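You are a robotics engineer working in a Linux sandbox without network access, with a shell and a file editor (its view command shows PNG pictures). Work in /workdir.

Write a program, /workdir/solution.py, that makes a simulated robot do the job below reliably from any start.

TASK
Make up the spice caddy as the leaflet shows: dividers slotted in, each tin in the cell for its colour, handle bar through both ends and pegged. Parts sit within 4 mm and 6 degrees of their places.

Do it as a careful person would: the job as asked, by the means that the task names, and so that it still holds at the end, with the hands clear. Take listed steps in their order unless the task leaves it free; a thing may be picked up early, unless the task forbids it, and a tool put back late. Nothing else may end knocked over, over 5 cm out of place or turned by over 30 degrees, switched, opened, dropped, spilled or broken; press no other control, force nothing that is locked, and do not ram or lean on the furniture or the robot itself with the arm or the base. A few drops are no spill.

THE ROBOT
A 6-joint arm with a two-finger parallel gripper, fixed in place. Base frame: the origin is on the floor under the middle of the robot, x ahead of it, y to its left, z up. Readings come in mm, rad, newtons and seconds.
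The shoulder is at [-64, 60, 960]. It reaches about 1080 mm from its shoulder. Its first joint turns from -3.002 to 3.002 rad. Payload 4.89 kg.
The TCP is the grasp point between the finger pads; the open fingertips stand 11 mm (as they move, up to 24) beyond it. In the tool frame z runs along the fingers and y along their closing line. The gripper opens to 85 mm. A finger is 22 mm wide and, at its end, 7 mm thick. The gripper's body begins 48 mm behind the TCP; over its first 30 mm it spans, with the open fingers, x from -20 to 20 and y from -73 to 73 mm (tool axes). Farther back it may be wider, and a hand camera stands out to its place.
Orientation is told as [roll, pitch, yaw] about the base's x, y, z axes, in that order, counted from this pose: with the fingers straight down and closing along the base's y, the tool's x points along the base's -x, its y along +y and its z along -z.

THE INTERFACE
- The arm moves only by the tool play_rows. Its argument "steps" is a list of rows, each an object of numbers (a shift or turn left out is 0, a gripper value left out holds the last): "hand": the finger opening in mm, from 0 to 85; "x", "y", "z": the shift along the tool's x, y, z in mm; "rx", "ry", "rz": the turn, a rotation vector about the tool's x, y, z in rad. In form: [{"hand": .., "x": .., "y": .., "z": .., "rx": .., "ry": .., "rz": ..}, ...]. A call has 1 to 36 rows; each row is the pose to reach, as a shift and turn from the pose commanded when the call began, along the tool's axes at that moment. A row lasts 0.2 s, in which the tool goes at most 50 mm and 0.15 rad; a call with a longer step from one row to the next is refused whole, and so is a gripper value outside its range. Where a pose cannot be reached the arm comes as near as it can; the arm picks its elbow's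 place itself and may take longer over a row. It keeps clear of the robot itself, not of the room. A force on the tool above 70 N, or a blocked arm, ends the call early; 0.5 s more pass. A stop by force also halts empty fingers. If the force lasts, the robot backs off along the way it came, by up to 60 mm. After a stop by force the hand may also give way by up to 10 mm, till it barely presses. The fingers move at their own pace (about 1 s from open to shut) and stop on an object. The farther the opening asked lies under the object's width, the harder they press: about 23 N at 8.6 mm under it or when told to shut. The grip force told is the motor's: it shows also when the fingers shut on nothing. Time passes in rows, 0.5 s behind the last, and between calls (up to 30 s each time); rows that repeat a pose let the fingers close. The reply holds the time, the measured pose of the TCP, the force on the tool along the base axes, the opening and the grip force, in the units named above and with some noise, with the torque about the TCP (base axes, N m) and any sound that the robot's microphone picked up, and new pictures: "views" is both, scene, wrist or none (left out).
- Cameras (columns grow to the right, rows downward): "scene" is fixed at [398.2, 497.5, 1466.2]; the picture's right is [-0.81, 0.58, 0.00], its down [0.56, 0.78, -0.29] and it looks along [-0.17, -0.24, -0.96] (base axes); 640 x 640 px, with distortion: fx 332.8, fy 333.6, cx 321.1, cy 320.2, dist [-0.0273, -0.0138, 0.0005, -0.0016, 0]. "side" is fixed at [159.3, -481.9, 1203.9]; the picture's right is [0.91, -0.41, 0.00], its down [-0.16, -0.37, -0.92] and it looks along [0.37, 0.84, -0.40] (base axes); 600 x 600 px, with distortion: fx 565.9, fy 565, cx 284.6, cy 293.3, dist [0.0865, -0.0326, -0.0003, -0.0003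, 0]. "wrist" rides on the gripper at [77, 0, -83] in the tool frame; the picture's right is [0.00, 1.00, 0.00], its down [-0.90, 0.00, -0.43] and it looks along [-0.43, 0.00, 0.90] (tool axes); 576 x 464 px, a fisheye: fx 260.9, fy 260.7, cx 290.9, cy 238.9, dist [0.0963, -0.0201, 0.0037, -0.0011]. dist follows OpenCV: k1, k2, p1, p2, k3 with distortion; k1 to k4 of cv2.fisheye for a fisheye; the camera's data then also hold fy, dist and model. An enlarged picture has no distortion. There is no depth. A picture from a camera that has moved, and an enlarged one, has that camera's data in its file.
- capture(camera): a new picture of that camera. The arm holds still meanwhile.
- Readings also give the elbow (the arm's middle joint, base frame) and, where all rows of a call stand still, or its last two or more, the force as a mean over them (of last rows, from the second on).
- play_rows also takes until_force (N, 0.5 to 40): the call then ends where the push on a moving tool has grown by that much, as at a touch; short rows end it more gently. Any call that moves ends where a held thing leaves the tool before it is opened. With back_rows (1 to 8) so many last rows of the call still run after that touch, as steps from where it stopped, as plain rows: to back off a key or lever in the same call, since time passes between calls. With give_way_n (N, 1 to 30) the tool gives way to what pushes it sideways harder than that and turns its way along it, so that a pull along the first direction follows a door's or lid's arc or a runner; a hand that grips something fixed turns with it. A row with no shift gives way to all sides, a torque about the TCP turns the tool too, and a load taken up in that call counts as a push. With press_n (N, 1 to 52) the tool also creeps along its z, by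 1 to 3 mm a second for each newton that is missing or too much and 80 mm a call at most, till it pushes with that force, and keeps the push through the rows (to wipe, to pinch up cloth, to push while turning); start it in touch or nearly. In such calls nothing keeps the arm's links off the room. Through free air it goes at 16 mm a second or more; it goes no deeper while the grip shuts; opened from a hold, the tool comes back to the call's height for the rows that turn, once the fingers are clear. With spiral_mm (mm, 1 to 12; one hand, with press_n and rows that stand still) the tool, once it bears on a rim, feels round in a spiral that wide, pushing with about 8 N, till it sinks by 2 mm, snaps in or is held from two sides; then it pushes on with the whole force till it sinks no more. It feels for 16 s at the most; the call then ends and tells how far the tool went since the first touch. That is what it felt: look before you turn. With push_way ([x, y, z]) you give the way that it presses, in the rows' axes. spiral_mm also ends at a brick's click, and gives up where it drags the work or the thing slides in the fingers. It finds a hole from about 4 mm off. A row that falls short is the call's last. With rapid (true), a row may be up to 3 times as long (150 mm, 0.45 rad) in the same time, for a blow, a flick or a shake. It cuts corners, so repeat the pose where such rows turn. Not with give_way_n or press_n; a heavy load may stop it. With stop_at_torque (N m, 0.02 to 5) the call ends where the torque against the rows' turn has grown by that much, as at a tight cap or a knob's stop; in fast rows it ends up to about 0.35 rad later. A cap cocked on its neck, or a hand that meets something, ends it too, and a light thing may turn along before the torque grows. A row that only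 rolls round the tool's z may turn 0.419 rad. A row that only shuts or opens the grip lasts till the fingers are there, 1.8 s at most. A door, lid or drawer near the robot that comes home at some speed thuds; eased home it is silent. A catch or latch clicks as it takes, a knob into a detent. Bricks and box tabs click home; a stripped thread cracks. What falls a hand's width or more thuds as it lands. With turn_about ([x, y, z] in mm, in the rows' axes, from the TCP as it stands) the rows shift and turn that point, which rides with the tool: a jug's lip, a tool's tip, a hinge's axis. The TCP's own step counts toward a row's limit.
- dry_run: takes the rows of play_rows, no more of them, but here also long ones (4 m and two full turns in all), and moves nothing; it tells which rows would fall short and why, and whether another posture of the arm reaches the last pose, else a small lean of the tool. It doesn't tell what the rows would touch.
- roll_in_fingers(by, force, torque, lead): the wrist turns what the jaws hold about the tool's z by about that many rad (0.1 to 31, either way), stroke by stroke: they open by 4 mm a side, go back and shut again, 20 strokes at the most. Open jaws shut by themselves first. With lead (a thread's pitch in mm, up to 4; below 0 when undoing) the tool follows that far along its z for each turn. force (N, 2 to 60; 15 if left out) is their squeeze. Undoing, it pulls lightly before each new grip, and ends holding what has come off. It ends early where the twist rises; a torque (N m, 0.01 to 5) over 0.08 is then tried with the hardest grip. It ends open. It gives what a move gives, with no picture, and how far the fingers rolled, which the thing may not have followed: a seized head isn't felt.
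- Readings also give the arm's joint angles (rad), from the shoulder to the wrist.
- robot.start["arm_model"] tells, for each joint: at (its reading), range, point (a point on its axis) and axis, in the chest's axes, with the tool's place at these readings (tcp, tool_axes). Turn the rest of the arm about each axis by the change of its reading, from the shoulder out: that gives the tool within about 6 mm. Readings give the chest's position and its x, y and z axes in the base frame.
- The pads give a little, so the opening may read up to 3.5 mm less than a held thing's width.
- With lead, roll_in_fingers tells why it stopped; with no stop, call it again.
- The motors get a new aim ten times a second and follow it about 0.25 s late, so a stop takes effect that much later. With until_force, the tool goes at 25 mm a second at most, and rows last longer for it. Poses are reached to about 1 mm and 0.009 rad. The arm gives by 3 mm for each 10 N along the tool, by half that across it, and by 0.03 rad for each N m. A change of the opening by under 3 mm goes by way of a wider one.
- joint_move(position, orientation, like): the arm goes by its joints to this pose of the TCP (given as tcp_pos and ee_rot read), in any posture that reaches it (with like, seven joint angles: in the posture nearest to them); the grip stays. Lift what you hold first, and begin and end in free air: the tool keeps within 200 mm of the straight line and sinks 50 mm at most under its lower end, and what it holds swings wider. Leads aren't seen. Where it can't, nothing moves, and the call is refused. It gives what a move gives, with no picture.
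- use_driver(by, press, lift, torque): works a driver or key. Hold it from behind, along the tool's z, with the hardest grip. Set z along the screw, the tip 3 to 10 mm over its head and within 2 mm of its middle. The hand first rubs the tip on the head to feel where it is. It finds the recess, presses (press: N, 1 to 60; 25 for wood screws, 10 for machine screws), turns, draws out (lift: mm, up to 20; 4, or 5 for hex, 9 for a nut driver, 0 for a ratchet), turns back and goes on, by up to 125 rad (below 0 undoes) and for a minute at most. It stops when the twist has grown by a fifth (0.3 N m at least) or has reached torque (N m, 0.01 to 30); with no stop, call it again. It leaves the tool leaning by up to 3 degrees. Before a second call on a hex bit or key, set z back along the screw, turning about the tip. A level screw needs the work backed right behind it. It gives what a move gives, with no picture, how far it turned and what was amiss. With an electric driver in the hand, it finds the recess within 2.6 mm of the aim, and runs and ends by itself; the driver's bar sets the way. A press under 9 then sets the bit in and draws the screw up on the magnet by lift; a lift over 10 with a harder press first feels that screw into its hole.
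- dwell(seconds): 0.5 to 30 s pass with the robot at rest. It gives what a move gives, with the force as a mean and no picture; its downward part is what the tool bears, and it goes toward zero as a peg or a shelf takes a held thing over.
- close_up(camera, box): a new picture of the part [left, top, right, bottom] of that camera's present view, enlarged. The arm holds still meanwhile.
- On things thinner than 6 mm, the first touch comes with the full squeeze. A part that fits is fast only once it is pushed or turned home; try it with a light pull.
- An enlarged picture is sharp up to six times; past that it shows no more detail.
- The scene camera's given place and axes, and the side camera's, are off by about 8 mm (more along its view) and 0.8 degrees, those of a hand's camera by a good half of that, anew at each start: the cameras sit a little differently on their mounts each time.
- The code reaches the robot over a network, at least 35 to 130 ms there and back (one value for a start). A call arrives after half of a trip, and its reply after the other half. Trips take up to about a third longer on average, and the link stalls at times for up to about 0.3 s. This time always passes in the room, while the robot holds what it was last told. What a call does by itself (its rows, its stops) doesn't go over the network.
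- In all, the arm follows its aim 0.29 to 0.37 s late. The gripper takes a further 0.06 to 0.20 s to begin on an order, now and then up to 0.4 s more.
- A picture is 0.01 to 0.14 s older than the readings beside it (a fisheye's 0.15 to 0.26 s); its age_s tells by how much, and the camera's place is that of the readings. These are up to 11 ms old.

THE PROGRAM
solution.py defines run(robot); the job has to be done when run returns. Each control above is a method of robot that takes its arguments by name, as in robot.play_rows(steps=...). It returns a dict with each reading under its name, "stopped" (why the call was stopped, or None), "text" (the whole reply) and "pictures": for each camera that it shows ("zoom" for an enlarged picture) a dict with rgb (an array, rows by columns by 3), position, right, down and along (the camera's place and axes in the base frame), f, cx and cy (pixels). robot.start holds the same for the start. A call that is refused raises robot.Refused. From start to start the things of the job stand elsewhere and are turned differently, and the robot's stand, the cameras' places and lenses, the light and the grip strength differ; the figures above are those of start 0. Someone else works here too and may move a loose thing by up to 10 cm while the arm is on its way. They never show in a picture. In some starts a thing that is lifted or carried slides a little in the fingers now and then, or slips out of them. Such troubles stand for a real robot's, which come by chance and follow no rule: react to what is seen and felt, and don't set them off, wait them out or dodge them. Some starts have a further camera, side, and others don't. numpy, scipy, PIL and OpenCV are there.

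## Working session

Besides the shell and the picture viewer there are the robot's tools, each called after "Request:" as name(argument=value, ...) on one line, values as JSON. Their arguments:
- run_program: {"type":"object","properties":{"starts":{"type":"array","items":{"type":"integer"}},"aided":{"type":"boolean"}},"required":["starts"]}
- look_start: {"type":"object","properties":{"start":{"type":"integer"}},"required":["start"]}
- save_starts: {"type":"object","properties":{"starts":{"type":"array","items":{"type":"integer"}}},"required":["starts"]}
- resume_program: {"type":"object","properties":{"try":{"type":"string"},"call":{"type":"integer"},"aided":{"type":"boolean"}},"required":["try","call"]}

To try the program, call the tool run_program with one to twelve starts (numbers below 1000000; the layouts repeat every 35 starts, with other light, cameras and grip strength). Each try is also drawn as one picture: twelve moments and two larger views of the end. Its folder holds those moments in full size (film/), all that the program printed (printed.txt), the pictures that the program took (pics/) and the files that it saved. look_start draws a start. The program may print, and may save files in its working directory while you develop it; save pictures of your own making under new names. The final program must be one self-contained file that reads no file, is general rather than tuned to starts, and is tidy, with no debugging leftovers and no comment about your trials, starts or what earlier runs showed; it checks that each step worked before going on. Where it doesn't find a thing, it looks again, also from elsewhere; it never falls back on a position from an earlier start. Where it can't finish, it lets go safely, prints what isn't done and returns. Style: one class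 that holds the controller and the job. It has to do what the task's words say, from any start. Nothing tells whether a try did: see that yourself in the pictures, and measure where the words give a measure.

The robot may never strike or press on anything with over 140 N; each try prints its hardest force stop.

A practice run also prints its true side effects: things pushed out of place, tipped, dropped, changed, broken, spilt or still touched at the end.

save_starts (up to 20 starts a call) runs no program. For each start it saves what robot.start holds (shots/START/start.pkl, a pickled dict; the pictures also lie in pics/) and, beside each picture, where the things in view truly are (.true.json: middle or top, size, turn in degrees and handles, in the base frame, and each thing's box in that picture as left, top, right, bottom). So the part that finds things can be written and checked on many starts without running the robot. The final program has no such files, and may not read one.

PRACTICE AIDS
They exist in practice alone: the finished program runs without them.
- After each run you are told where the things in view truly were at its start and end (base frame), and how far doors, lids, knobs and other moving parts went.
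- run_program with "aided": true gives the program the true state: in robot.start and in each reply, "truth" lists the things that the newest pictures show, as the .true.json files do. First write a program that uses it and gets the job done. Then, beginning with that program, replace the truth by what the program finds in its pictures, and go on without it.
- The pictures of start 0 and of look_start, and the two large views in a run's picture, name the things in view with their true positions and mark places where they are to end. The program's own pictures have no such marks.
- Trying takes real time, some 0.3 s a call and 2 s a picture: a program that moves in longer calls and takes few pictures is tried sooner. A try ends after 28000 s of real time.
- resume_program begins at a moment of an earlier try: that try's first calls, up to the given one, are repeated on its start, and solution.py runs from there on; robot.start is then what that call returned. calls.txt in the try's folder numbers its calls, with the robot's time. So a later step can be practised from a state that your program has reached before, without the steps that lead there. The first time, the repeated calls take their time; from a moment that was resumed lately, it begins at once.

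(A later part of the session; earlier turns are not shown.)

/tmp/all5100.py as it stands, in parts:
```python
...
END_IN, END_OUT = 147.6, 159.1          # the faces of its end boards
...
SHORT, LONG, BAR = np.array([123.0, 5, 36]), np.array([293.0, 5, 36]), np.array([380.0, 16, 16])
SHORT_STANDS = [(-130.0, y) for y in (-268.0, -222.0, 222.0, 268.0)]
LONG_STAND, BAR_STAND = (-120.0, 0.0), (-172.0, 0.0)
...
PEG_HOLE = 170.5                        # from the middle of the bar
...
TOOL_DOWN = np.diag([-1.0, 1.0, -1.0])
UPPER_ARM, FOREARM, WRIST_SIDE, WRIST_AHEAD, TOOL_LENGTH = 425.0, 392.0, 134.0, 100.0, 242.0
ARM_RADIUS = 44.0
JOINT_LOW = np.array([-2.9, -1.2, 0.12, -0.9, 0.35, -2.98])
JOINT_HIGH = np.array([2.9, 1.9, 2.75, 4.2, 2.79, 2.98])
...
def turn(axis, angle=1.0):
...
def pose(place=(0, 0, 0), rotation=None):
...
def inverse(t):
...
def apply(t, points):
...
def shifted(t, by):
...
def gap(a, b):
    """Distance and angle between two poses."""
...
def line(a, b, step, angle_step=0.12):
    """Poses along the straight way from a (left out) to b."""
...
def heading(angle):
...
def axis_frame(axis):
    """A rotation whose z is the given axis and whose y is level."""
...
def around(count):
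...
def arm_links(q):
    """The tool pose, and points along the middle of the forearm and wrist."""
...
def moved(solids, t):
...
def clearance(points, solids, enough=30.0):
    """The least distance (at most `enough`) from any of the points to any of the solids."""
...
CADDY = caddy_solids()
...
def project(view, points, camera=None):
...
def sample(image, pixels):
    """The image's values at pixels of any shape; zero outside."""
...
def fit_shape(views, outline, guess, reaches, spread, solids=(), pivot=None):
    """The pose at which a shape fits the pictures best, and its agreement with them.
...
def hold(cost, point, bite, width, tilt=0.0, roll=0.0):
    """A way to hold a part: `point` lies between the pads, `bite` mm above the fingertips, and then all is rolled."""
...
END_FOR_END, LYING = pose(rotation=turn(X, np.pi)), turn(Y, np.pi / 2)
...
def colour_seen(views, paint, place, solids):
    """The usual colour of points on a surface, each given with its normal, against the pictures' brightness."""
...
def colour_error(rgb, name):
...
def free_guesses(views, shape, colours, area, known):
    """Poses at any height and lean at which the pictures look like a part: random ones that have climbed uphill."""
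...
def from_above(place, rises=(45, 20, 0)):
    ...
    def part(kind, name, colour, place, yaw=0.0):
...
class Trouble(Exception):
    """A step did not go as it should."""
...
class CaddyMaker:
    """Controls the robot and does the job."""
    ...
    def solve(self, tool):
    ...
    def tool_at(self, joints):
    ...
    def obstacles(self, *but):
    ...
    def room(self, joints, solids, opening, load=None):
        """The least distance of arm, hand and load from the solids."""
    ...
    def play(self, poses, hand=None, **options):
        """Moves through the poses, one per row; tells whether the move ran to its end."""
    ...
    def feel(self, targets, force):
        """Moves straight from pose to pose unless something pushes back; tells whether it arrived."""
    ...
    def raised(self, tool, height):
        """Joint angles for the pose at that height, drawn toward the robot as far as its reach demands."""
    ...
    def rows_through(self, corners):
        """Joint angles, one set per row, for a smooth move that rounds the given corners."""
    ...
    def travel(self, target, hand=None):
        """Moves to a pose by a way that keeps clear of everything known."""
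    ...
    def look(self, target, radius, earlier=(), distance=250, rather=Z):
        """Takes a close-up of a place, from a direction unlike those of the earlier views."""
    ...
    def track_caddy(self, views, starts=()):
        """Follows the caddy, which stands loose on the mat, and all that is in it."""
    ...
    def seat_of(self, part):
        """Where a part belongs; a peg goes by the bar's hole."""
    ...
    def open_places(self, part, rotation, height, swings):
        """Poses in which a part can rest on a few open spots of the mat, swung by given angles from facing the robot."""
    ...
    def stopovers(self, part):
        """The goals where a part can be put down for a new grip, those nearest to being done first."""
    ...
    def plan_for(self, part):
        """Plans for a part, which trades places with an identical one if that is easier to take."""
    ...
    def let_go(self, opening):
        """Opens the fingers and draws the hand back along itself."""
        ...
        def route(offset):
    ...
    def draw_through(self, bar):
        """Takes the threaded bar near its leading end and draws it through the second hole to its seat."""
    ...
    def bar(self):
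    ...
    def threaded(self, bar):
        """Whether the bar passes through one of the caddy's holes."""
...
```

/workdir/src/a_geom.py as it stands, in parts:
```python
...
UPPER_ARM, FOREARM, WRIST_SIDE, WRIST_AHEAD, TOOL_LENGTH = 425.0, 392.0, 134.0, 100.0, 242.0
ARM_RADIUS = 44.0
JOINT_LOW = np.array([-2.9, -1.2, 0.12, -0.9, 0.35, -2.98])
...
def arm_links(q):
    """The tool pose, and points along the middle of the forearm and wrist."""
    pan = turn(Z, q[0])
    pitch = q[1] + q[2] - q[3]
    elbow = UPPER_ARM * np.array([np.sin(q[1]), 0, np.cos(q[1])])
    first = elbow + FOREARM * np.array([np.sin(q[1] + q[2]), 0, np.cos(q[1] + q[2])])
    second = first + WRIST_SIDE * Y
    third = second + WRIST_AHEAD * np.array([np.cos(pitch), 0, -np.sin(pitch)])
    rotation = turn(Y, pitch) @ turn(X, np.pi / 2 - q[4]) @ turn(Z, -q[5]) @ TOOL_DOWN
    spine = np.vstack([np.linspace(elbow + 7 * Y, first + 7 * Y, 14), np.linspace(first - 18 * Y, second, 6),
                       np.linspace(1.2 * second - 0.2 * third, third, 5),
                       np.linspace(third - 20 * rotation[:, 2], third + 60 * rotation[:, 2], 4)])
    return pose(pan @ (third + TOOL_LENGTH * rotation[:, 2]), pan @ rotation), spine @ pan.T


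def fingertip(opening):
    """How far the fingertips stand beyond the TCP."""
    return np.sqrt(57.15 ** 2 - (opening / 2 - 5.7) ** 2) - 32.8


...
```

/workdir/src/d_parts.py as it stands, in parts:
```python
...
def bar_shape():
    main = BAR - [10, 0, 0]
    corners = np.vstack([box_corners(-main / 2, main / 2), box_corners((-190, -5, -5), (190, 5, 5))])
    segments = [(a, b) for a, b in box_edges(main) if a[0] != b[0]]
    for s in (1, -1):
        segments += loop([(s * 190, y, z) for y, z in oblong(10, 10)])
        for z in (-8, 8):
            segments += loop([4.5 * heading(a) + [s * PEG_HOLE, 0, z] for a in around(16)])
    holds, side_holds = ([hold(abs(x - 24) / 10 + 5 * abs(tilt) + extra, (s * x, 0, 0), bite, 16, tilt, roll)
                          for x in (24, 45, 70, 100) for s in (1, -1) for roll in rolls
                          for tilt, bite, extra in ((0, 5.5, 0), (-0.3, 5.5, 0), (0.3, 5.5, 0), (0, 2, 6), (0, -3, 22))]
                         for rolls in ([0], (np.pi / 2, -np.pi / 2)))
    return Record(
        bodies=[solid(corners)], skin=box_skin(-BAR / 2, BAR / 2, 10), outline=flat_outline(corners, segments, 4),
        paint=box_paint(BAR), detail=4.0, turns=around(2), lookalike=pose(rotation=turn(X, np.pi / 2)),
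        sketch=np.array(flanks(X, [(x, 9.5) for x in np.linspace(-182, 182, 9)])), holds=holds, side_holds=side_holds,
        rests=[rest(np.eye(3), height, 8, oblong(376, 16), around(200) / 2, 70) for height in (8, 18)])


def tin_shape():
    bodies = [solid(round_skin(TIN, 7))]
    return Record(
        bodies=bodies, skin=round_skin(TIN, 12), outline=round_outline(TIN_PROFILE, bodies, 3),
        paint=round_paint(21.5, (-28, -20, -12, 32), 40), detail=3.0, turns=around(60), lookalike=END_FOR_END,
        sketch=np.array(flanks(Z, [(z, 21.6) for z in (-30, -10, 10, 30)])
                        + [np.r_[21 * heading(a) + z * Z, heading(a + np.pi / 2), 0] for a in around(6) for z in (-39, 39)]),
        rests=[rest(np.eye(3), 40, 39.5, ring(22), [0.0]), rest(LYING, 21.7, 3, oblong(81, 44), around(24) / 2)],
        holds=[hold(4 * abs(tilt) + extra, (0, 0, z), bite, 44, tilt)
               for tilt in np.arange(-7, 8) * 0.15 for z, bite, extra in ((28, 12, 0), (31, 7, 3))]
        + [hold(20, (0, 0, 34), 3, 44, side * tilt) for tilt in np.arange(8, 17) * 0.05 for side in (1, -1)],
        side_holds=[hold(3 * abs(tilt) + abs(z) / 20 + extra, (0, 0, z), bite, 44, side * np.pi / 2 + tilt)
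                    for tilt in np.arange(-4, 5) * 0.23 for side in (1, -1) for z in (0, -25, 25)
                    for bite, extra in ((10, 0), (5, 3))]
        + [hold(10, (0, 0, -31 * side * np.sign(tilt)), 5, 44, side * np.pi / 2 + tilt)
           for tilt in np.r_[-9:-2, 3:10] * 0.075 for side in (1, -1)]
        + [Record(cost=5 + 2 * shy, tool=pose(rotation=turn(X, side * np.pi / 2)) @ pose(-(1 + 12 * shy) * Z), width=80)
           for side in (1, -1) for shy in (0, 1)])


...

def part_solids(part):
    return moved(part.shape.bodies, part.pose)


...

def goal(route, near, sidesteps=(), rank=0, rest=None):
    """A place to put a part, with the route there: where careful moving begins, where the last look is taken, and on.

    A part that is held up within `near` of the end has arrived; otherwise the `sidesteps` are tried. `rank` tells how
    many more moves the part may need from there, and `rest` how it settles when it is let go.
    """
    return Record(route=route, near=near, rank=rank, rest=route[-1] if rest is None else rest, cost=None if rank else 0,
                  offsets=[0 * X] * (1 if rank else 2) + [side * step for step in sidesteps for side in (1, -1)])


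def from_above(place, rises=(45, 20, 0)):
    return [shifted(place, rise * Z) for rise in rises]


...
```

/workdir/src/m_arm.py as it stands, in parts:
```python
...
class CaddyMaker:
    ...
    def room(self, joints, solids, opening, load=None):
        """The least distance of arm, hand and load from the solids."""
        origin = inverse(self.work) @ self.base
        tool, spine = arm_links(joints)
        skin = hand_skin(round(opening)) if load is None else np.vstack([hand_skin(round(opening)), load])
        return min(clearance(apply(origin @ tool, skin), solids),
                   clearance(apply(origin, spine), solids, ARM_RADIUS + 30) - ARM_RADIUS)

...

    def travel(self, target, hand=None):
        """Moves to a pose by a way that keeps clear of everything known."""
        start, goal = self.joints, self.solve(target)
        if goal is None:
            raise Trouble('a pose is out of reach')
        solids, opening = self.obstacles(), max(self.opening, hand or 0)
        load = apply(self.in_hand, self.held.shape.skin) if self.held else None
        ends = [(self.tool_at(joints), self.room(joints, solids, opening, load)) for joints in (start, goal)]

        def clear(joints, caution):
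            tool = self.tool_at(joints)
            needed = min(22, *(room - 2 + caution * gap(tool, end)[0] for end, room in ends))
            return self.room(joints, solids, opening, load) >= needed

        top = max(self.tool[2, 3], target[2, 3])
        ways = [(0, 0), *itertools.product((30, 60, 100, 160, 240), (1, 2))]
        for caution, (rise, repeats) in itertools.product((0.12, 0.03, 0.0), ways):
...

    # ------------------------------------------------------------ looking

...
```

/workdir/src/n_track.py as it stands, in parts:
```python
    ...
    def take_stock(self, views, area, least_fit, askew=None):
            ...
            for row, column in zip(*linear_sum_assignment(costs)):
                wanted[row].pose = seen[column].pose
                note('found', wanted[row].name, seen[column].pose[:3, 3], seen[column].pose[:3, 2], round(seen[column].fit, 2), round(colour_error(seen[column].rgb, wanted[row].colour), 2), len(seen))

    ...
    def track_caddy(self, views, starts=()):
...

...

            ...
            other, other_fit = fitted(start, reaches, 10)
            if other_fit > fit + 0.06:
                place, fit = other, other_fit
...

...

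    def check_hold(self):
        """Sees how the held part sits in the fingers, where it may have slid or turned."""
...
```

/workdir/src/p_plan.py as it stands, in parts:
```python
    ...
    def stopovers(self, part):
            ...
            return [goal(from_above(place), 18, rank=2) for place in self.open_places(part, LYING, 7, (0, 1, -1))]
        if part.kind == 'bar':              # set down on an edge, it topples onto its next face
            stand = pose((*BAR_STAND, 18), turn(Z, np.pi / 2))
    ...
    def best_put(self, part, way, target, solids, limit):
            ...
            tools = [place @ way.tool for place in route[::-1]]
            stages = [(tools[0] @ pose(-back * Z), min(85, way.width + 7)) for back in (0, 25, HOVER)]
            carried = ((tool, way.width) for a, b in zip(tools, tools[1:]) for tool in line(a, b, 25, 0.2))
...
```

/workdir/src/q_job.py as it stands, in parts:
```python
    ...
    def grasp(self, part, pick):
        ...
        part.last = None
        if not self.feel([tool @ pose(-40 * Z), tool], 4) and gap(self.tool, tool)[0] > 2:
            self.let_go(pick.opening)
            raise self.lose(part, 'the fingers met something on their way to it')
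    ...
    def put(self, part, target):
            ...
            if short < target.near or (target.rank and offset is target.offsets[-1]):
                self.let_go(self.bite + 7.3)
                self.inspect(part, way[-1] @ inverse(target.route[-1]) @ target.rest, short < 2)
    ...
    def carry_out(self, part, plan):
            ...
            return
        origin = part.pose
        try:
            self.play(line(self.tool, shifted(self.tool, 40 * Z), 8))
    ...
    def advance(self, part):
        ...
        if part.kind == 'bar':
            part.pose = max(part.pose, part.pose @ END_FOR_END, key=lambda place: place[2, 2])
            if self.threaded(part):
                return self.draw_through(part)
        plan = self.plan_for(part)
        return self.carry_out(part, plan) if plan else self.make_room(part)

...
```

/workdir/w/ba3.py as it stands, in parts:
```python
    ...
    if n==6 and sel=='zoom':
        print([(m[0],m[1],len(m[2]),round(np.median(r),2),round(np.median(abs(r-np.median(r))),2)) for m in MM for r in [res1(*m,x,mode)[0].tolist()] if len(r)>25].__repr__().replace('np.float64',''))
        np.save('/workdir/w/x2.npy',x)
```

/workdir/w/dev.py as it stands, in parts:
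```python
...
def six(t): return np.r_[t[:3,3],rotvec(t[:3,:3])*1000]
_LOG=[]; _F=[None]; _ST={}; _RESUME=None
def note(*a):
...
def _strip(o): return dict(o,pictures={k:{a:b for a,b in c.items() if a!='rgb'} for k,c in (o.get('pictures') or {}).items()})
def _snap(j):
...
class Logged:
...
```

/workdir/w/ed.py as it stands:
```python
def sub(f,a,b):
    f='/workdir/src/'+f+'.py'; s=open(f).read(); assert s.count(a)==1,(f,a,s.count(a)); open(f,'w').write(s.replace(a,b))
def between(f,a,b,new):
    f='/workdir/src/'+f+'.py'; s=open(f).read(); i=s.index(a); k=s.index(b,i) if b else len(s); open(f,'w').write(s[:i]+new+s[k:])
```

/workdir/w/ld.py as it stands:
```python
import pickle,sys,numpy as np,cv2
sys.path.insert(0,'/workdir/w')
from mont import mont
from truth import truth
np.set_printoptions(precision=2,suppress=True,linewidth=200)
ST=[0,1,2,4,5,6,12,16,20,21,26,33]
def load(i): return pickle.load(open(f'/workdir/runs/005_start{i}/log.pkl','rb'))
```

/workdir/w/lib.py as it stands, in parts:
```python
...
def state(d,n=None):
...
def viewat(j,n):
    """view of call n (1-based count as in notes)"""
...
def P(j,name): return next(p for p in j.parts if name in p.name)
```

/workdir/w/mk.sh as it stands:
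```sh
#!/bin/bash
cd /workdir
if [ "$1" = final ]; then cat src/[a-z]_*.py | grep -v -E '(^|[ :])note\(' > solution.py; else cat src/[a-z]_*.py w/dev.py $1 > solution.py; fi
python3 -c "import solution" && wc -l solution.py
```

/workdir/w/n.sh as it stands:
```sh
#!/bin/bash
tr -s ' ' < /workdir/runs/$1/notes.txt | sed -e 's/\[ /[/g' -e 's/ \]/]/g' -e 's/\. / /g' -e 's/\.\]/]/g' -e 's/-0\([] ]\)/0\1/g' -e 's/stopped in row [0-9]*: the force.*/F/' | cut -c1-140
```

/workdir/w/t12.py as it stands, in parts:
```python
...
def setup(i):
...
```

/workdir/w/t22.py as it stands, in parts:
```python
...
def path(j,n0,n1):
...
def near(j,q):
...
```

```bash
cd /workdir/w; cat > t23.py <<'EOF'
from t22 import *
for d,a,ns in (('018_start38',139,range(140,147)),('018_start38',170,range(171,178)),('018_start4',216,(219,)),('018_start4',293,range(294,300))):
    j=state(d,a)
    for n,T,o in path(j,a,a+9):
        if n not in ns: continue
        j.reply=o; q=j.joints; O=inverse(j.work)@j.base
        sp=arm_links(q)[1]; F=O@pose(sp[13]-7*turn(Z,q[0])@Y,turn(Z,q[0])@turn(Y,q[1]+q[2]-np.pi/2))
        C=apply(inverse(F)@j.caddy,[(x,y,161.8) for x in (-12.8,12.8) for y in (END_IN,END_OUT)])
        pm=min((*near(j,x)[:2],i) for i,x in enumerate(map(j.solve,T)) if x is not None)
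        print(d[9:],n,len(T),near(j,q)[:2],pm,'C',C.mean(0).round(),'err',six(inverse(T[-1])@j.tool)[:3],'fk',(j.tool_at(q)-j.tool)[:3,3],(np.r_[j.solve(T[-1])-q]*1000)[:3].round(),str(o['stopped'])[:30])
EOF
python3 t23.py | sed 's/np.float64//g' | tr -s ' '; python3 - <<'EOF'
import cv2,numpy as np
a=cv2.imread('/workdir/start0/pics/000_side.png'); b=cv2.imread('/workdir/start0/pics/000_scene.png')
import glob
print(sorted(glob.glob('/workdir/runs/018_start4/film/*'))[-6:])
EOF
```

```text
38 140 36 ((148.2), 20) ((147.8), 20, 35) C [ 111. 131. -121.] err [ 1.2 3.4 -1.4] fk [-0.3 0.3 0.9] [3. 2. 1.] None
38 141 4 ((125.9), 20) ((125.2), 20, 1) C [110. 129. -88.] err [-0.3 -0.9 0.4] fk [-0.8 0.7 0.9] [-2. 1. -3.] None
38 143 11 ((64.4), 20) ((62.3), 20, 10) C [ 50. 117. -51.] err [ 0.7 -1.2 -0.5] fk [ 0. -0.1 0.8] [-1. 0. 4.] None
38 144 2 ((63.8), 20) ((63.8), 20, 0) C [ 51. 117. -50.] err [-0. 0.1 -0.1] fk [-0.1 -0.1 -0.1] [ 0. 1. -3.] None
38 145 5 ((98.5), 20) ((71.6), 20, 0) C [ 56. 117. -93.] err [-1.2 0.1 -0.1] fk [0.1 0. 0.7] [ 1. 6. -12.] None
38 146 18 (200, 0) ((102.0), 20, 0) C [ 176. 319. -188.] err [0.3 1.3 0.1] fk [-0.2 -0.8 0.7] [ 0. -2. 8.] None
38 171 16 ((114.9), 13) ((115.6), 13, 13) C [ 88. -11. -89.] err [-0.2 -2. 0.1] fk [0.2 0.5 0.3] [ 2. -1. 3.] None
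38 173 11 ((60.0), 14) ((52.1), 13, 10) C [ 28. -17. -57.] err [-6.8 4.3 -9.3] fk [ 0.7 1.3 -0.5] [-6. 2. 17.] None
38 174 2 ((60.3), 14) ((60.6), 14, 0) C [ 26. -17. -58.] err [1.1 1.6 1.4] fk [ 0.4 1.1 -0.2] [ -1. -32. 67.] None
['/workdir/runs/018_start4/film/06_210s.png', '/workdir/runs/018_start4/film/07_268s.png', '/workdir/runs/018_start4/film/08_335s.png', '/workdir/runs/018_start4/film/09_423s.png', '/workdir/runs/018_start4/film/10_532s.png', '/workdir/runs/018_start4/film/11_653s.png']Traceback (most recent call last):
  File "/workdir/w/t23.py", line 10, in <module>
    print(d[9:],n,len(T),near(j,q)[:2],pm,'C',C.mean(0).round(),'err',six(inverse(T[-1])@j.tool)[:3],'fk',(j.tool_at(q)-j.tool)[:3,3],(np.r_[j.solve(T[-1])-q]*1000)[:3].round(),str(o['stopped'])[:30])
                                                                                                                                             ~~~~~~~~~~~~~~^~
TypeError: unsupported operand type(s) for -: 'NoneType' and 'float'
```

```bash
cd /workdir/w; sed -i "s/,(np.r_\[j.solve(T\[-1\])-q\]\*1000)\[:3\].round()//; s/,'fk',(j.tool_at(q)-j.tool)\[:3,3\]/,'q4',round(q[3],2)/; s/(('018_start38',139,range(140,147)),/(/; s/range(171,178)/range(175,177)/" t23.py; python3 t23.py | sed 's/np.float64//g' | tr -s ' '; python3 - <<'EOF'
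import cv2,numpy as np
a=cv2.imread('/workdir/start0/pics/000_side.png'); b=cv2.imread('/workdir/start0/pics/000_scene.png')
c=cv2.imread('/workdir/runs/018_start4/film/09_423s.png'); print(c.shape)
cv2.imwrite('o.png',np.hstack([a,cv2.resize(c,(int(c.shape[1]*600/c.shape[0]),600))]))
EOF
```

```text
38 175 5 ((99.8), 13) ((76.4), 13, 0) C [ 20. -18. -100.] err [ 5.4 -3.7 8.6] q4 2.14 None
38 176 21 (200, 0) ((115.8), 16, 2) C [296. 371. -48.] err [ 0.7 -0.3 -0.4] q4 2.66 None
4 219 11 ((53.9), 17) ((51.7), 17, 10) C [ -7. 82. -54.] err [ 0.8 0.4 -0. ] q4 2.26 None
4 294 28 ((111.5), 16) ((110.3), 16, 25) C [ 52. 17. -103.] err [-1.4 -2.9 1.4] q4 2.18 None
4 296 11 ((60.5), 13) ((47.1), 13, 10) C [ 5. 4. -60.] err [ -8.2 -4.7 -15.2] q4 2.09 None
4 297 2 ((61.8), 13) ((61.5), 13, 0) C [ 7. 6. -61.] err [-0.1 -1.6 -1.5] q4 2.11 None
4 298 2 ((63.9), 13) ((61.8), 13, 0) C [ 8. 6. -63.] err [-1.2 -0.9 -1.2] q4 2.11 None
4 299 8 ((127.1), 16) ((90.1), 13, 0) C [ 54. 17. -119.] err [ 8.7 5.6 16.3] q4 2.19 None
(400, 640, 3)
```

View /workdir/w/o.png

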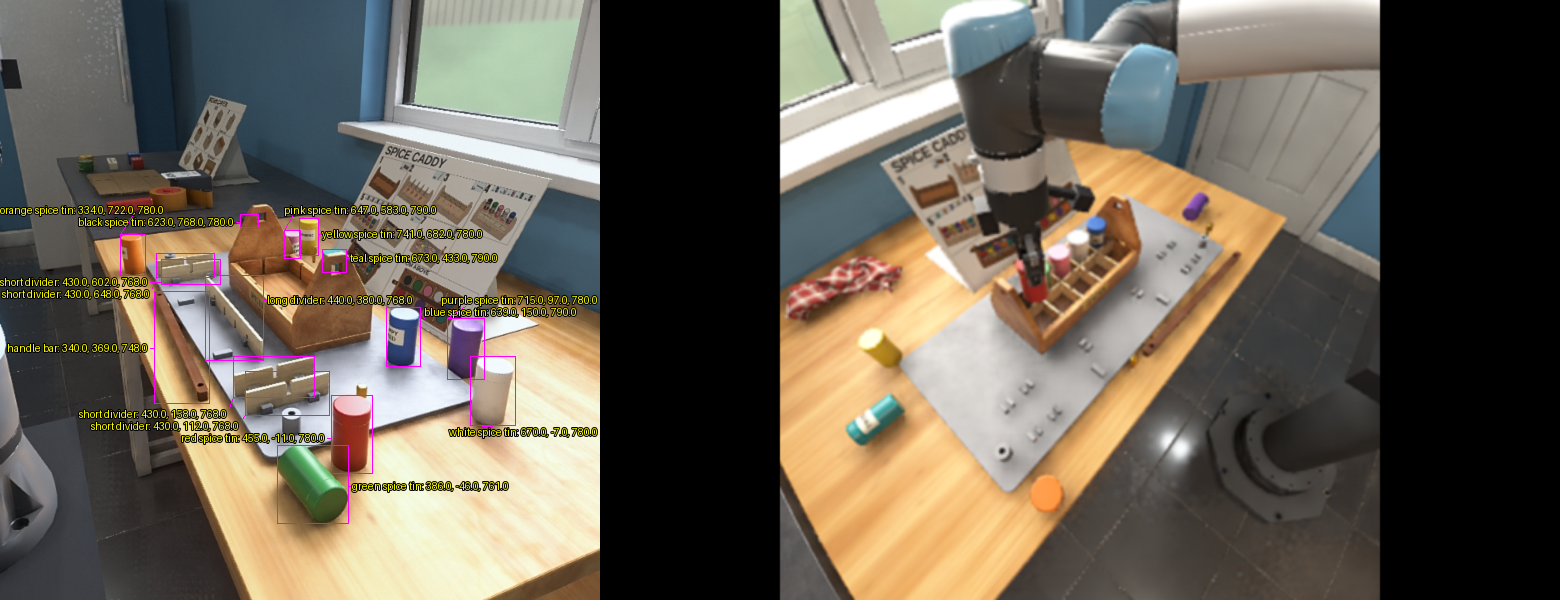

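```bash
cd /workdir/w; cat resume.py; cat > x1.py <<'EOF'
def _make_up(self):
    top=apply(self.caddy,[0,153.3,161.8]); B=apply(inverse(self.base)@self.work,top); O=inverse(self.work)@self.base
    def tool(x,y,h,p=-0.55):
        r=np.hypot(*B[:2]); pan=np.arctan2(B[1],B[0])-np.arcsin(y/r); R=turn(Z,pan)
        w1=np.array([np.sqrt(r*r-y*y)-x,0,B[2]+h]); rot=turn(Y,p)@TOOL_DOWN
        return O@pose(R@(w1+134*Y+100*np.array([np.cos(p),0,-np.sin(p)])+242*rot[:,2]),R@rot)
    self.travel(tool(0,7,120),40)
    for x,y in ((0,7),(-70,7),(35,7),(55,7),(0,-40),(-70,-40),(0,50),(0,80),(0,110),(0,134),(-40,134),(-65,134),(35,134),(0,170),(-35,170),(30,80),(-30,80)):
        self.play(line(self.tool,tool(x,y,85),15)+[tool(x,y,76)]*3); z0=self.tool[2,3]-tool(x,y,76)[2,3]
        for h in range(74,18,-2):
            self.play([tool(x,y,h)]*2)
            if self.tool[2,3]-tool(x,y,h)[2,3]-z0>1.6 or gap(self.tool,tool(x,y,h))[0]>3: break
        q=self.joints; sp=arm_links(q)[1]; F=O@pose(sp[13]-7*turn(Z,q[0])@Y,turn(Z,q[0]))
        note('probe',x,y,h,apply(inverse(F),top),'slope',round(q[1]+q[2]-np.pi/2,2),[round(float(clearance(apply(O,sp[k:k+1]),moved(CADDY,self.caddy),200))) for k in (10,11,12,13,16,17,18,19,20)])
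        self.play(line(self.tool,tool(x,y,85),15))
CaddyMaker.make_up=_make_up
EOF
python3 resume.py 018_start35 319 x1.py
```

```text
import sys,pickle,zlib,base64,os
D=pickle.load(open(f'/workdir/runs/{sys.argv[1]}/log.pkl','rb')); n=max(k for k in D['states'] if k<=int(sys.argv[2]))
open('/tmp/res.py','w').write('_RESUME=%r\n'%base64.b64encode(zlib.compress(pickle.dumps(D['states'][n])))+(open(sys.argv[3]).read() if len(sys.argv)>3 else ''))
os.system('/workdir/w/mk.sh /tmp/res.py'); print('resume at call',n)
1709 solution.py
resume at call 319
```

Request:
resume_program(try="018_start35", call=319)

```text
start 35: the program ran to its end; ended at 1000 s after 274 calls; force stops 0; side effects: none; picture: runs/019_start35/film.png
truly, at the start (base frame, mm): short divider middle [430.0, 602.0, 768.0], turned 0.0 degrees; short divider middle [430.0, 648.0, 768.0], turned 0.0 degrees; short divider middle [430.0, 158.0, 768.0], turned 0.0 degrees; short divider middle [430.0, 112.0, 768.0], turned 0.0 degrees; long divider middle [440.0, 380.0, 768.0], turned -90.0 degrees; black spice tin middle [623.0, 768.0, 780.0], turned 168.0 degrees; green spice tin middle [386.0, -46.0, 761.0], turned 6.0 degrees; pink spice tin middle [647.0, 583.0, 790.0], turned 30.0 degrees; white spice tin middle [670.0, -7.0, 780.0], turned 172.0 degrees; blue spice tin middle [639.0, 150.0, 790.0], turned -97.0 degrees; red spice tin middle [455.0, -11.0, 780.0], turned 133.0 degrees; yellow spice tin middle [741.0, 682.0, 780.0], turned -48.0 degrees; purple spice tin middle [715.0, 97.0, 780.0], turned 94.0 degrees; orange spice tin middle [334.0, 722.0, 780.0], turned -105.0 degrees; teal spice tin middle [673.0, 433.0, 790.0], turned -88.0 degrees; handle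 bar middle [340.0, 369.0, 748.0], turned 87.0 degrees
truly, at the end (base frame, mm): short divider middle [560.0, 409.0, 786.0], turned 0.0 degrees; short divider middle [560.0, 468.0, 786.0], turned 180.0 degrees; short divider middle [560.0, 351.0, 786.0], turned 0.0 degrees; short divider middle [560.0, 293.0, 786.0], turned 0.0 degrees; long divider middle [559.0, 381.0, 786.0], turned -90.0 degrees; black spice tin middle [590.0, 496.0, 808.0], turned -156.0 degrees; green spice tin middle [591.0, 437.0, 808.0], turned -161.0 degrees; pink spice tin middle [590.0, 380.0, 808.0], turned 66.0 degrees; white spice tin middle [590.0, 322.0, 808.0], turned -128.0 degrees; blue spice tin middle [590.0, 263.0, 808.0], turned -24.0 degrees; red spice tin middle [529.0, 496.0, 808.0], turned -143.0 degrees; yellow spice tin middle [530.0, 439.0, 808.0], turned -43.0 degrees; purple spice tin middle [530.0, 380.0, 808.0], turned 53.0 degrees; orange spice tin middle [531.0, 323.0, 808.0], turned -118.0 degrees; teal spice tin middle [530.0, 264.0, 808.0], turned -173.0 degrees; handle bar middle [340.0, 369.0, 748.0], turned 87.0 degrees
Not in place: handle bar, right peg, left peg
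calls 274 real 170 cpu 2
```

```bash
cd /workdir/w; ./n.sh $(ls ../runs | tail -1)
```

```text
[9] probe 0 7 62 [-0.6 7.9 -65.3] slope 0.46 [118, 98, 80, 65, 68, 76, 89, 107, 100]
[25] probe -70 7 48 [-70.9 7.9 -50.5] slope 0.2 [69, 62, 61, 67, 86, 104, 122, 142, 127]
[33] probe 35 7 64 [35.9 8.6 -64.1] slope 0.56 [136, 112, 89, 68, 74, 86, 98, 115, 121]
[46] probe 55 7 54 [54.6 7.9 -55.6] slope 0.61 [140, 114, 90, 65, 74, 86, 104, 123, 129]
[59] probe 0 -40 54 [0 -39.6 -53.7] slope 0.48 [121, 100, 79, 59, 73, 87, 109, 135, 131]
[79] probe -70 -40 40 [-69.4 -38.2 -42.2] slope 0.22 [71, 64, 73, 87, 108, 126, 145, 165, 151]
[92] probe 0 50 54 [-0.8 52.5 -56.7] slope 0.48 [128, 106, 84, 63, 57, 58, 65, 79, 69]
[113] probe 0 80 38 [-0.1 81.6 -38.8] slope 0.51 [132, 109, 87, 64, 45, 39, 40, 52, 42]
[128] probe 0 110 50 [1.3 110.6 -49.5] slope 0.51 [156, 135, 113, 91, 69, 55, 49, 51, 41]
[142] probe 0 134 52 [0.2 135.8 -53.8] slope 0.51 [175, 154, 133, 112, 88, 70, 58, 54, 44]
[155] probe -40 134 54 [-41.4 134.4 -56.3] slope 0.38 [152, 132, 113, 106, 88, 78, 68, 59, 47]
[181] probe -65 134 28 [-65.8 135.8 -30.8] slope 0.32 [125, 107, 96, 112, 93, 78, 62, 48, 32]
[198] probe 35 134 46 [35.6 134.4 -47.2] slope 0.61 [166, 168, 147, 127, 101, 80, 62, 50, 47]
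[209] probe 0 170 58 [0.6 169.5 -59.4] slope 0.53 [160, 163, 163, 144, 117, 96, 77, 64, 59]
[226] probe -35 170 46 [-34.4 170.9 -45.9] slope 0.45 [162, 159, 143, 131, 99, 78, 67, 58, 42]
[249] probe 30 80 34 [29 80.1 -35.3] slope 0.59 [145, 122, 100, 77, 54, 40, 43, 54, 57]
[272] probe -30 80 34 [-29.8 81.6 -37] slope 0.42 [113, 91, 70, 64, 50, 39, 48, 65, 50]
```

```bash
cd /workdir/w; cat > e4.py <<'EOF'
from ed import *
sub('a_geom','ARM_RADIUS = 44.0','LINK_RADII = (66.0, 41.0, 47.0)         # of the forearm, the first wrist link and the rest of the wrist')
between('a_geom','    spine = np.vstack([np.linspace(elbow','\n\n\ndef fingertip','''    spines = [np.linspace(elbow, first, 18) + 8 * Y, np.linspace(first, second, 9),
              np.vstack([np.linspace(1.15 * second - 0.15 * third, third, 6),
                         np.linspace(third - 15 * rotation[:, 2], third + 55 * rotation[:, 2], 4)])]
    return pose(pan @ (third + TOOL_LENGTH * rotation[:, 2]), pan @ rotation), [spine @ pan.T for spine in spines]''')
sub('m_arm','tool, spine = arm_links(joints)','tool, spines = arm_links(joints)')
sub('m_arm','''                   clearance(apply(origin, spine), solids, ARM_RADIUS + 30) - ARM_RADIUS)''','''                   *(clearance(apply(origin, spine), solids, radius + 30) - radius
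                     for spine, radius in zip(spines, LINK_RADII)))''')
EOF
python3 e4.py; time python3 t20.py
```

```text
0 11s walnut 15/r0; | 1 12s yellow 18/r1; | 2 12s | 3 14s pink 15/r0; | 4 18s yellow 22/r1; teal-LY None; teal-LY None; | 5 34s green-LY 29/r2; blue-LY 18/r2; | 6 13s | 7 8s | 8 6s | 9 10s | 10 15s | 11 14s | 12 20s | 13 9s | 14 12s pink-LY 15/r2; pink-LY 14/r1; | 15 13s | 16 20s yellow-LY 16/r2; | 17 12s | 18 17s | 19 7s | 20 9s | 21 11s green-LY 16/r2; | 22 24s | 23 9s | 24 18s | 25 10s | 26 12s | 27 10s | 28 6s | 29 7s | 30 14s | 31 14s | 32 12s | 33 13s | 34 15s
real	3m55.346s
user	7m34.430s
sys	0m0.394s
```

```bash
cd /workdir/w; cat > t24.py <<'EOF'
from lib import *
j=state('018_start4',293); p=P(j,'teal'); S=j.obstacles(p); rng=np.random.default_rng(0); print(p.pose[:3,3],p.pose[:3,2])
B=pose(p.pose[:3,3],axis_frame(p.pose[:3,2]*np.sign(p.pose[1,2])))
def f(x,op):
    z,tilt,roll,bite,yaw=x; t=B@pose(rotation=turn(Z,roll))@hold(0,(0,0,z),bite,44,-np.pi/2+tilt).tool@pose(rotation=turn(Z,yaw))
    r=[]
    for tt,o in ((t,44),(t,op)):
        q=j.solve(tt)
        if q is None or t[2,2]>-.25: return -99
        r.append(j.room(q,S,o))
    return min(r)
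for name,ym,op,bl in (('plain',0,52,5),('plain',0,52,2),('yaw.3',.3,64,5),('yaw.5',.5,74,5)):
  for fl in (0,np.pi):
    lo=np.array([-36,-1,-1,bl,fl-ym]); hi=np.array([0,1,1,10,fl+ym]); X_=rng.uniform(lo,hi,(600,5)); v=[f(x,op) for x in X_]; x=X_[np.argmax(v)]; b=max(v)
    for k in range(1200):
        y=np.clip(x+rng.normal(0,.04,5)*(hi-lo),lo,hi); w=f(y,op)
        if w>b: x,b=y,w
    print(name,round(fl),round(b,1),[round(float(a),2) for a in x])
EOF
python3 t24.py
```

```text
[ 52.4 435.6  11.6] [0. 1. 0.]
plain 0 0.0 [-23.29, -0.1, -0.58, 6.77, 0.0]
plain 3 -0.7 [-22.76, -0.11, -0.6, 6.92, 3.14]
plain 0 3.6 [-19.13, -0.1, -0.59, 2.17, 0.0]
plain 3 4.2 [-33.55, -0.05, -0.55, 3.06, 3.14]
yaw.3 0 0.6 [-23.22, -0.1, -0.58, 5.0, -0.01]
yaw.3 3 -0.2 [-17.83, -0.12, -0.58, 5.38, 3.22]
yaw.5 0 -0.2 [-36.0, -0.07, -0.55, 6.72, -0.3]
yaw.5 3 2.0 [-34.8, -0.05, -0.57, 5.03, 3.64]
```

```bash
cd /workdir/w; cat > t25.py <<'EOF'
from lib import *
j=state('018_start38',186); p=P(j,'white'); p.pose=None
V=[viewat(j,n) for n in (196,198,200)]; j.track_caddy(V); S=j.obstacles(); sh=p.shape
c=np.array([543-660,110-430,38.]); area=np.repeat(c[:2],2)+[-170,170,-170,170]
G=free_guesses(V,sh,{'white'},area,S[len(j.bench):]); print(len(G))
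reaches=sh.detail*np.array([3,2,1.4,1,.6,.4]); R=[]
for k,g in enumerate(G[:60]):
    if np.linalg.norm(g[:3,3]-c)<25:
        pl,f=max((fit_shape(V,sh.outline,s,reaches,[5,5,5,.1,.1,.1],S) for s in (g,g@sh.lookalike)),key=credit); R.append((f,pl)); rgb=colour_seen(V,sh.paint,pl,S)
        print(k,g[:3,3],pl[:3,3],pl[:3,2]*10,round(f,2),round(clearance(apply(pl,sh.skin),S),1),rgb*100,colour_error(rgb,'white'))
ims=[]
for v in V:
    u=project(v,c).astype(int); im=cv2.resize((v.rgb[...,::-1]*255).astype(np.uint8),None,fx=2,fy=2,interpolation=cv2.INTER_CUBIC)
    ims.append(im[2*u[1]-200:2*u[1]+200,2*u[0]-200:2*u[0]+200])
cv2.imwrite('o.png',np.hstack(ims))
EOF
python3 t25.py; ./n.sh 018_start38 | awk '/^\[328\] plan/{f=1} /^\[375\] plan/{f=0} f' | grep -v -E 'caddy|loose' | cut -c1-110 | head -12
```

```text
caddy [-10.1   5.7   0.2   0.   -0.  -94. ] 0.86
51
[328] plan yellow tin 2.7 hold [0 0 38 0 0 0] 60 to 0 [-34.7 66.2 57.9]
[330] measure yellow tin [0.3 -0.3 0] [-0.5 -5.1 9.8] 0.83 1
[332] grasp yellow tin [-0.6 0 -0.8 0.6 0.5 1.1] 43.9 [-0.6 -0.3 0]
[335] in hand yellow tin 0.74 slid [-0.7 1.6] 0.58 43.9
[336] guide [-0.7 -0.2 18.3 -2.6 -0.7 -0.6] [-0.3 0.6 1.2] False
[337] guide [-0.9 0 18.1 -4.6 -0.7 -0.6] [0.8 0.6 1.4] False
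[338] in hand yellow tin 0.78 slid [-0.4 1.6] 0.62 43.9
[339] guide [-0.2 0.8 60.3 1.5 1.3 -0.4] [0.2 0.8 1] False
[340] guide [-0.7 0.1 60.4 -0.5 3.3 -0.4] [-0.7 -0.3 1.9] False
[342] in hand yellow tin 0.78 slid [-0.4 1.6] 0.62 43.9
[343] guide [-1.3 -1.5 17.7 -10.1 4.8 -0.9] [0 1.3 1.7] False
[344] guide [-0.4 -1 18 -5.1 -0.2 -1] [0.7 1.4 0.9] False
```

View /workdir/w/o.png

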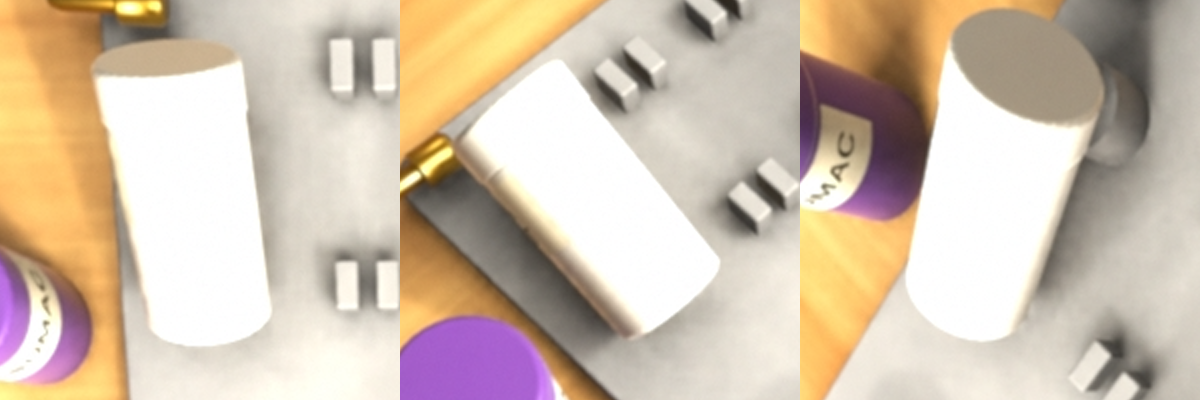

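```bash
cd /workdir/w; python3 - <<'EOF'
from lib import *
j=state('018_start38',328); L=j.D['log']
for n in (333,334,336,337,339):
    o=L[n-1][2]; print(n,len(L[n-1][1]['steps']),o['stopped'],o['joint angles'],o['time'])
print(L[335][2]['text'][:600])
EOF
./n.sh 018_start38 | awk '/^\[362\]/{f=1} /^\[375\] plan/{f=0} f' | grep -v -E 'caddy|loose' | cut -c1-110 | tail -5
```

```text
333 5 None [0.648, 1.208, 0.0, 0.358, 1.555, 1.571, -1.14] 804.1
334 20 None [0.644, 1.206, 0.0, 0.3, 1.491, 1.566, 0.635] 809.3
336 5 stopped in row 4: the force on the tool changed by as much as was asked; the commanded pose now lies on the row's line, as far along as the tool got [0.646, 1.223, 0.0, 0.278, 1.485, 1.567, 0.637] 811.0
337 3 stopped in row 2: the force on the tool changed by as much as was asked; the commanded pose now lies on the row's line, as far along as the tool got [0.646, 1.227, 0.0, 0.269, 1.478, 1.567, 0.637] 812.1
339 10 stopped in row 2: the force on the tool changed by as much as was asked; the commanded pose now lies on the row's line, as far along as the tool got [0.646, 1.236, 0.0, 0.253, 1.468, 1.562, 0.637] 813.4
time: 811.0
tcp_pos: [686.7, 641.6, 888.5]
ee_rot: [-0.007, 0.016, 0.008]
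force: [-0.3, 0.6, 1.2]
moment: [-0.01, -0.04, -0.01]
gripper_width: 43.9
grip_force: 20.5
joint angles: [0.646, 1.223, 0.0, 0.278, 1.485, 1.567, 0.637]
elbow: [373.9, 243.5, 1106.2]
joints allow a turn about the tool's z of: [2.269, -3.665]
chest position: [0.1, -0.0, 960.1]
chest axes: [[1.0, 0.0, 0.0], [0.0, 1.0, 0.0], [0.0, 0.0, 1.0]]
hardest press of base, trunk or arm so far: 39 N
stopped in row 4: the force on the tool changed by as much as was asked; the commanded pose now lies on the row's line, as far along as 
```

```bash
cd /workdir/w; cat > e5.py <<'EOF'
from ed import *
sub('q_job','        origin = part.pose\n','        origin = self.tool @ self.in_hand\n')
sub('q_job','''        if not self.feel([tool @ pose(-40 * Z), tool], 4) and gap(self.tool, tool)[0] > 2:
''','''        arrived = self.feel([tool @ pose(-40 * Z), tool], 4)
        if gap(self.tool, tool)[0] > (4 if arrived else 2):
''')
sub('n_track','other_fit > fit + 0.06','other_fit > fit + 0.1')
between('m_arm','    def travel(self','    # ------------------------------------------------------------ looking','''    def detours(self, start, goal):
        """Ever bolder lists of joint angles to pass on the way, each with how fast the way should gain room."""
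        ends, chance = [self.tool_at(start), self.tool_at(goal)], np.random.default_rng(0)
        top = max(end[2, 3] for end in ends)
        for caution in (0.12, 0.03, 0.0):
            yield [], caution
            for rise, repeats in itertools.product((30, 60, 100, 160, 240), (1, 2)):
                vias = [self.raised(end, min(top + rise, max(top, 400))) for end in ends for _ in range(repeats)]
                if all(via is not None for via in vias):
                    yield vias, caution
            for boldness in np.linspace(0.08, 0.3, 120):
                vias = [start, goal] + boldness * chance.normal([0, -1.2, 0, 0, 0, 0], 0.4, (2, 6))
                yield np.clip(vias, JOINT_LOW, JOINT_HIGH).repeat(2, 0), caution

    def travel(self, target, hand=None):
        """Moves to a pose by a way that keeps clear of everything known."""
        start, goal = self.joints, self.solve(target)
        if goal is None:
            raise Trouble('a pose is out of reach')
        solids, opening = self.obstacles(), max(self.opening, hand or 0)
        load = apply(self.in_hand, self.held.shape.skin) if self.held else None
        ends = [(self.tool_at(joints), self.room(joints, solids, opening, load)) for joints in (start, goal)]

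        def clear(joints, caution):
            tool = self.tool_at(joints)
            needed = min(22, *(room - 2 + caution * gap(tool, end)[0] for end, room in ends))
            return self.room(joints, solids, opening, load) >= needed

        for vias, caution in self.detours(start, goal):
            rows = self.rows_through([start, *vias, goal])
            if all(clear(joints, caution) for joints in np.vstack([rows, (rows[1:] + rows[:-1]) / 2])):
                if not self.play([self.tool_at(joints) for joints in rows] + [target] * 2, hand):
                    raise Trouble(f"a move was stopped: {self.reply['stopped']}")
                return
        raise Trouble('no clear way was found')

''')
sub('d_parts','lookalike=pose(rotation=turn(X, np.pi / 2))','lookalike=pose(rotation=turn(X, np.pi / 4))')
sub('n_track','    def check_hold(self):','''    def find_holes(self, bar):
        """Sees which faces of the bar have the peg holes, and rolls its pose to match."""
        views = [self.look(apply(bar.pose, side * PEG_HOLE * X), 50) for side in (1, -1)]
        top = max((bar.pose @ pose(rotation=turn(X, roll)) for roll in around(4)), key=lambda place: place[2, 2])
        patch, contrast = np.array([3.3 * heading(a) + 8 * Z for a in around(12)]), 0
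        for view, side in zip(views, (1, -1)):
            hole, wood = (sample(view.lab, project(view, apply(top, patch + side * x * X))) for x in (PEG_HOLE, PEG_HOLE - 13))
            contrast += np.linalg.norm(hole - np.median(wood, 0), axis=1).mean() / np.linalg.norm(np.median(wood, 0)) / 2
        note('holes', round(contrast, 2))
        bar.pose = top if contrast > 0.15 else top @ pose(rotation=turn(X, np.pi / 2))

    def check_hold(self):''')
sub('q_job','''            part.pose = max(part.pose, part.pose @ END_FOR_END, key=lambda place: place[2, 2])
            if self.threaded(part):
                return self.draw_through(part)
''','''            if self.threaded(part):
                return self.draw_through(part)
            self.find_holes(part)
''')
sub('n_track','''        top = max((bar.pose @ pose(rotation=turn(X, roll)) for roll in around(4)), key=lambda place: place[2, 2])
''','''        top = face_up(bar.pose)
''')
sub('d_parts','def part_solids(part):','''def face_up(place):
    """A pose of the bar, rolled by quarter turns so that its z is uppermost."""
    return max((place @ pose(rotation=turn(X, roll)) for roll in around(4)), key=lambda rolled: rolled[2, 2])


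def part_solids(part):''')
sub('n_track','wanted[row].pose = seen[column].pose\n',"wanted[row].pose = face_up(seen[column].pose) if kind == 'bar' else seen[column].pose\n")
between('p_plan',"        if part.kind == 'bar':              # set","\n    # ----",'''        if part.kind == 'bar':              # set down on an edge across the end boards, it topples onto its next face
            stand, ridge = pose((*BAR_STAND, 18), turn(Z, np.pi / 2)), shifted(self.seat_of(part), 29.8 * Z)
            return [goal(from_above(stand), 18, rank=1)] + [
                goal(from_above(ridge @ pose((0, -4.3 * side, 2.7), turn(X, 0.45 * side))), 18, rank=2, rest=ridge, slack=30)
                for side in (1, -1)]
        stands, length = [pose((*LONG_STAND, 18), turn(Z, np.pi / 2))], LONG[0]
        if part.kind == 'short divider':
            stands, length = [pose((*stand, 18)) for stand in SHORT_STANDS], SHORT[0]
        sidesteps, things = [1.6 * Y, 3.2 * Y, 4.8 * Y], self.obstacles(part)[len(self.bench):]
        goals = [goal(from_above(stand), 7, sidesteps, 1) for stand in stands]
        goals += [goal(from_above(clip @ pose(length / 2 * Z, turn(Y, side * np.pi / 2))), 7, sidesteps, 2)
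                  for clip in CLIPS for side in (1, -1)]
        goals += [goal(from_above(place), 18, rank=3) for side in (1, -1)
                  for place in self.open_places(part, turn(X, side * np.pi / 2), 2.5, (0, 0.8, -0.8, np.pi / 2))]
        return [stop for stop in goals if clearance(apply(stop.rest, part.shape.skin), things) > 10]
''')
between('d_parts','def goal(','def from_above','''def goal(route, near, sidesteps=(), rank=0, rest=None, slack=7.5):
    """A place to put a part, with the route there: where careful moving begins, where the last look is taken, and on.

    A part that is held up within `near` of the end has arrived; otherwise the `sidesteps` are tried. `rank` tells how
    many more moves the part may need from there, and `rest` how it settles when the fingers open by `slack`.
    """
    return Record(route=route, near=near, rank=rank, rest=route[-1] if rest is None else rest, slack=slack,
                  offsets=[0 * X] * (1 if rank else 2) + [side * step for step in sidesteps for side in (1, -1)],
                  cost=None if rank else 0)


''')
sub('p_plan','min(85, way.width + 7))','min(85, way.width + target.slack))')
sub('q_job','self.let_go(self.bite + 7.3)','self.let_go(self.bite + target.slack)')
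sub('d_parts','''        + [hold(10, (0, 0, -31 * side * np.sign(tilt)), 5, 44, side * np.pi / 2 + tilt)
           for tilt in np.r_[-9:-2, 3:10] * 0.075 for side in (1, -1)]
''','''        + [hold(extra, (0, 0, -31 * side * np.sign(tilt)), bite, 44, side * np.pi / 2 + tilt)
           for tilt in np.r_[-9:0, 1:10] * 0.075 for side in (1, -1) for bite, extra in ((5, 10), (2.5, 24))]
''')
EOF
python3 e5.py; python3 t20.py 4; cat > t26.py <<'EOF'
from t12 import *
o=[]
for i in range(0,35,2):
    j=setup(i)
    for p in j.parts:
        if p.kind=='tin': p.pose=p.seat
    b=j.bar; b.pose=b.pose@pose(rotation=turn(X,np.pi/2)); a=j.plan_for(b); o.append(a and round(a.cost))
print(o)
g=j.stopovers(b)[1]; print(apply(g.route[-1],[(0,-8,-8),(0,8,-8)]))
EOF
python3 t26.py
cat > x3.py <<'EOF'
import builtins as _bi
_INJ=[None]; _RNG=[None]; _P={'tin':.35,'short divider':.6,'long divider':.6,'bar':.6,'peg':.6}; _CNT={}
_gr=CaddyMaker.grasp
def _grasp(self,part,pick):
    if _RNG[0] is None: _RNG[0]=np.random.default_rng(int(abs(self.mount[0,3])*1e6))
    _INJ[0]=None; ok=_gr(self,part,pick)
    if ok and _RNG[0].random()<_P[part.kind] and _CNT.get(part.name,0)<1 and not (part.kind=='bar' and self.threaded(part)):
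        _INJ[0]=[int(_RNG[0].integers(3,13)),self.bite]; _CNT[part.name]=1
    return ok
CaddyMaker.grasp=_grasp
def _play_rows(s,**kw):
    hit=False
    if _INJ[0] and 'until_force' not in kw:
        k,b=_INJ[0]; rows=kw['steps']
        if k<len(rows):
            kw=dict(steps=rows[:k]+[dict(r,hand=min(85,b+8)) for r in (rows+rows[-1:])[k:k+2]]); _INJ[0]=None; hit=True; note('INJECT',k)
        else: _INJ[0][0]-=len(rows)
    o=s.r.play_rows(**kw)
    if hit: o=dict(o,stopped='left the tool')
    _LOG.append(('play_rows',kw,_strip(o))); return o
Logged.play_rows=_play_rows
_fi=CaddyMaker.fit_in
def _fit_in(self,part):
    _fi(self,part)
    if not part.done: note('FAILED',part.name); _bi.print('FAILED',part.name); part.done=part.kind=='tin' or (part.kind!='bar' and not self.held)
CaddyMaker.fit_in=_fit_in
def print(*a,**k):
    if 'file' in k or 'slipped' not in str(a[0]): _bi.print(*a,**k)
EOF
cat >> dev.py <<'EOF'
    print([l[-8:] for x in _LOG if 'text' in x[2] for l in x[2]['text'].split('\n') if 'hardest press' in l][-1:])
_se=CaddyMaker.search
def _search(self,part):
    _ST[len(_LOG)]=_snap(self); note('search',part.name,part.last); return _se(self,part)
CaddyMaker.search=_search
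EOF
cd ..; w/mk.sh w/x3.py
```

```text
4 31s yellow 22/r1; teal-LY 28/r2; teal-LY 28/r2;
[17, 7, 13, 7, 7, 7, 7, 11, 7, 7, 8, 7, 7, 7, 7, 7, 7, 7]
[[  8.   -0.  161.8]
 [ -6.4   0.  168.8]]
1753 solution.py
```

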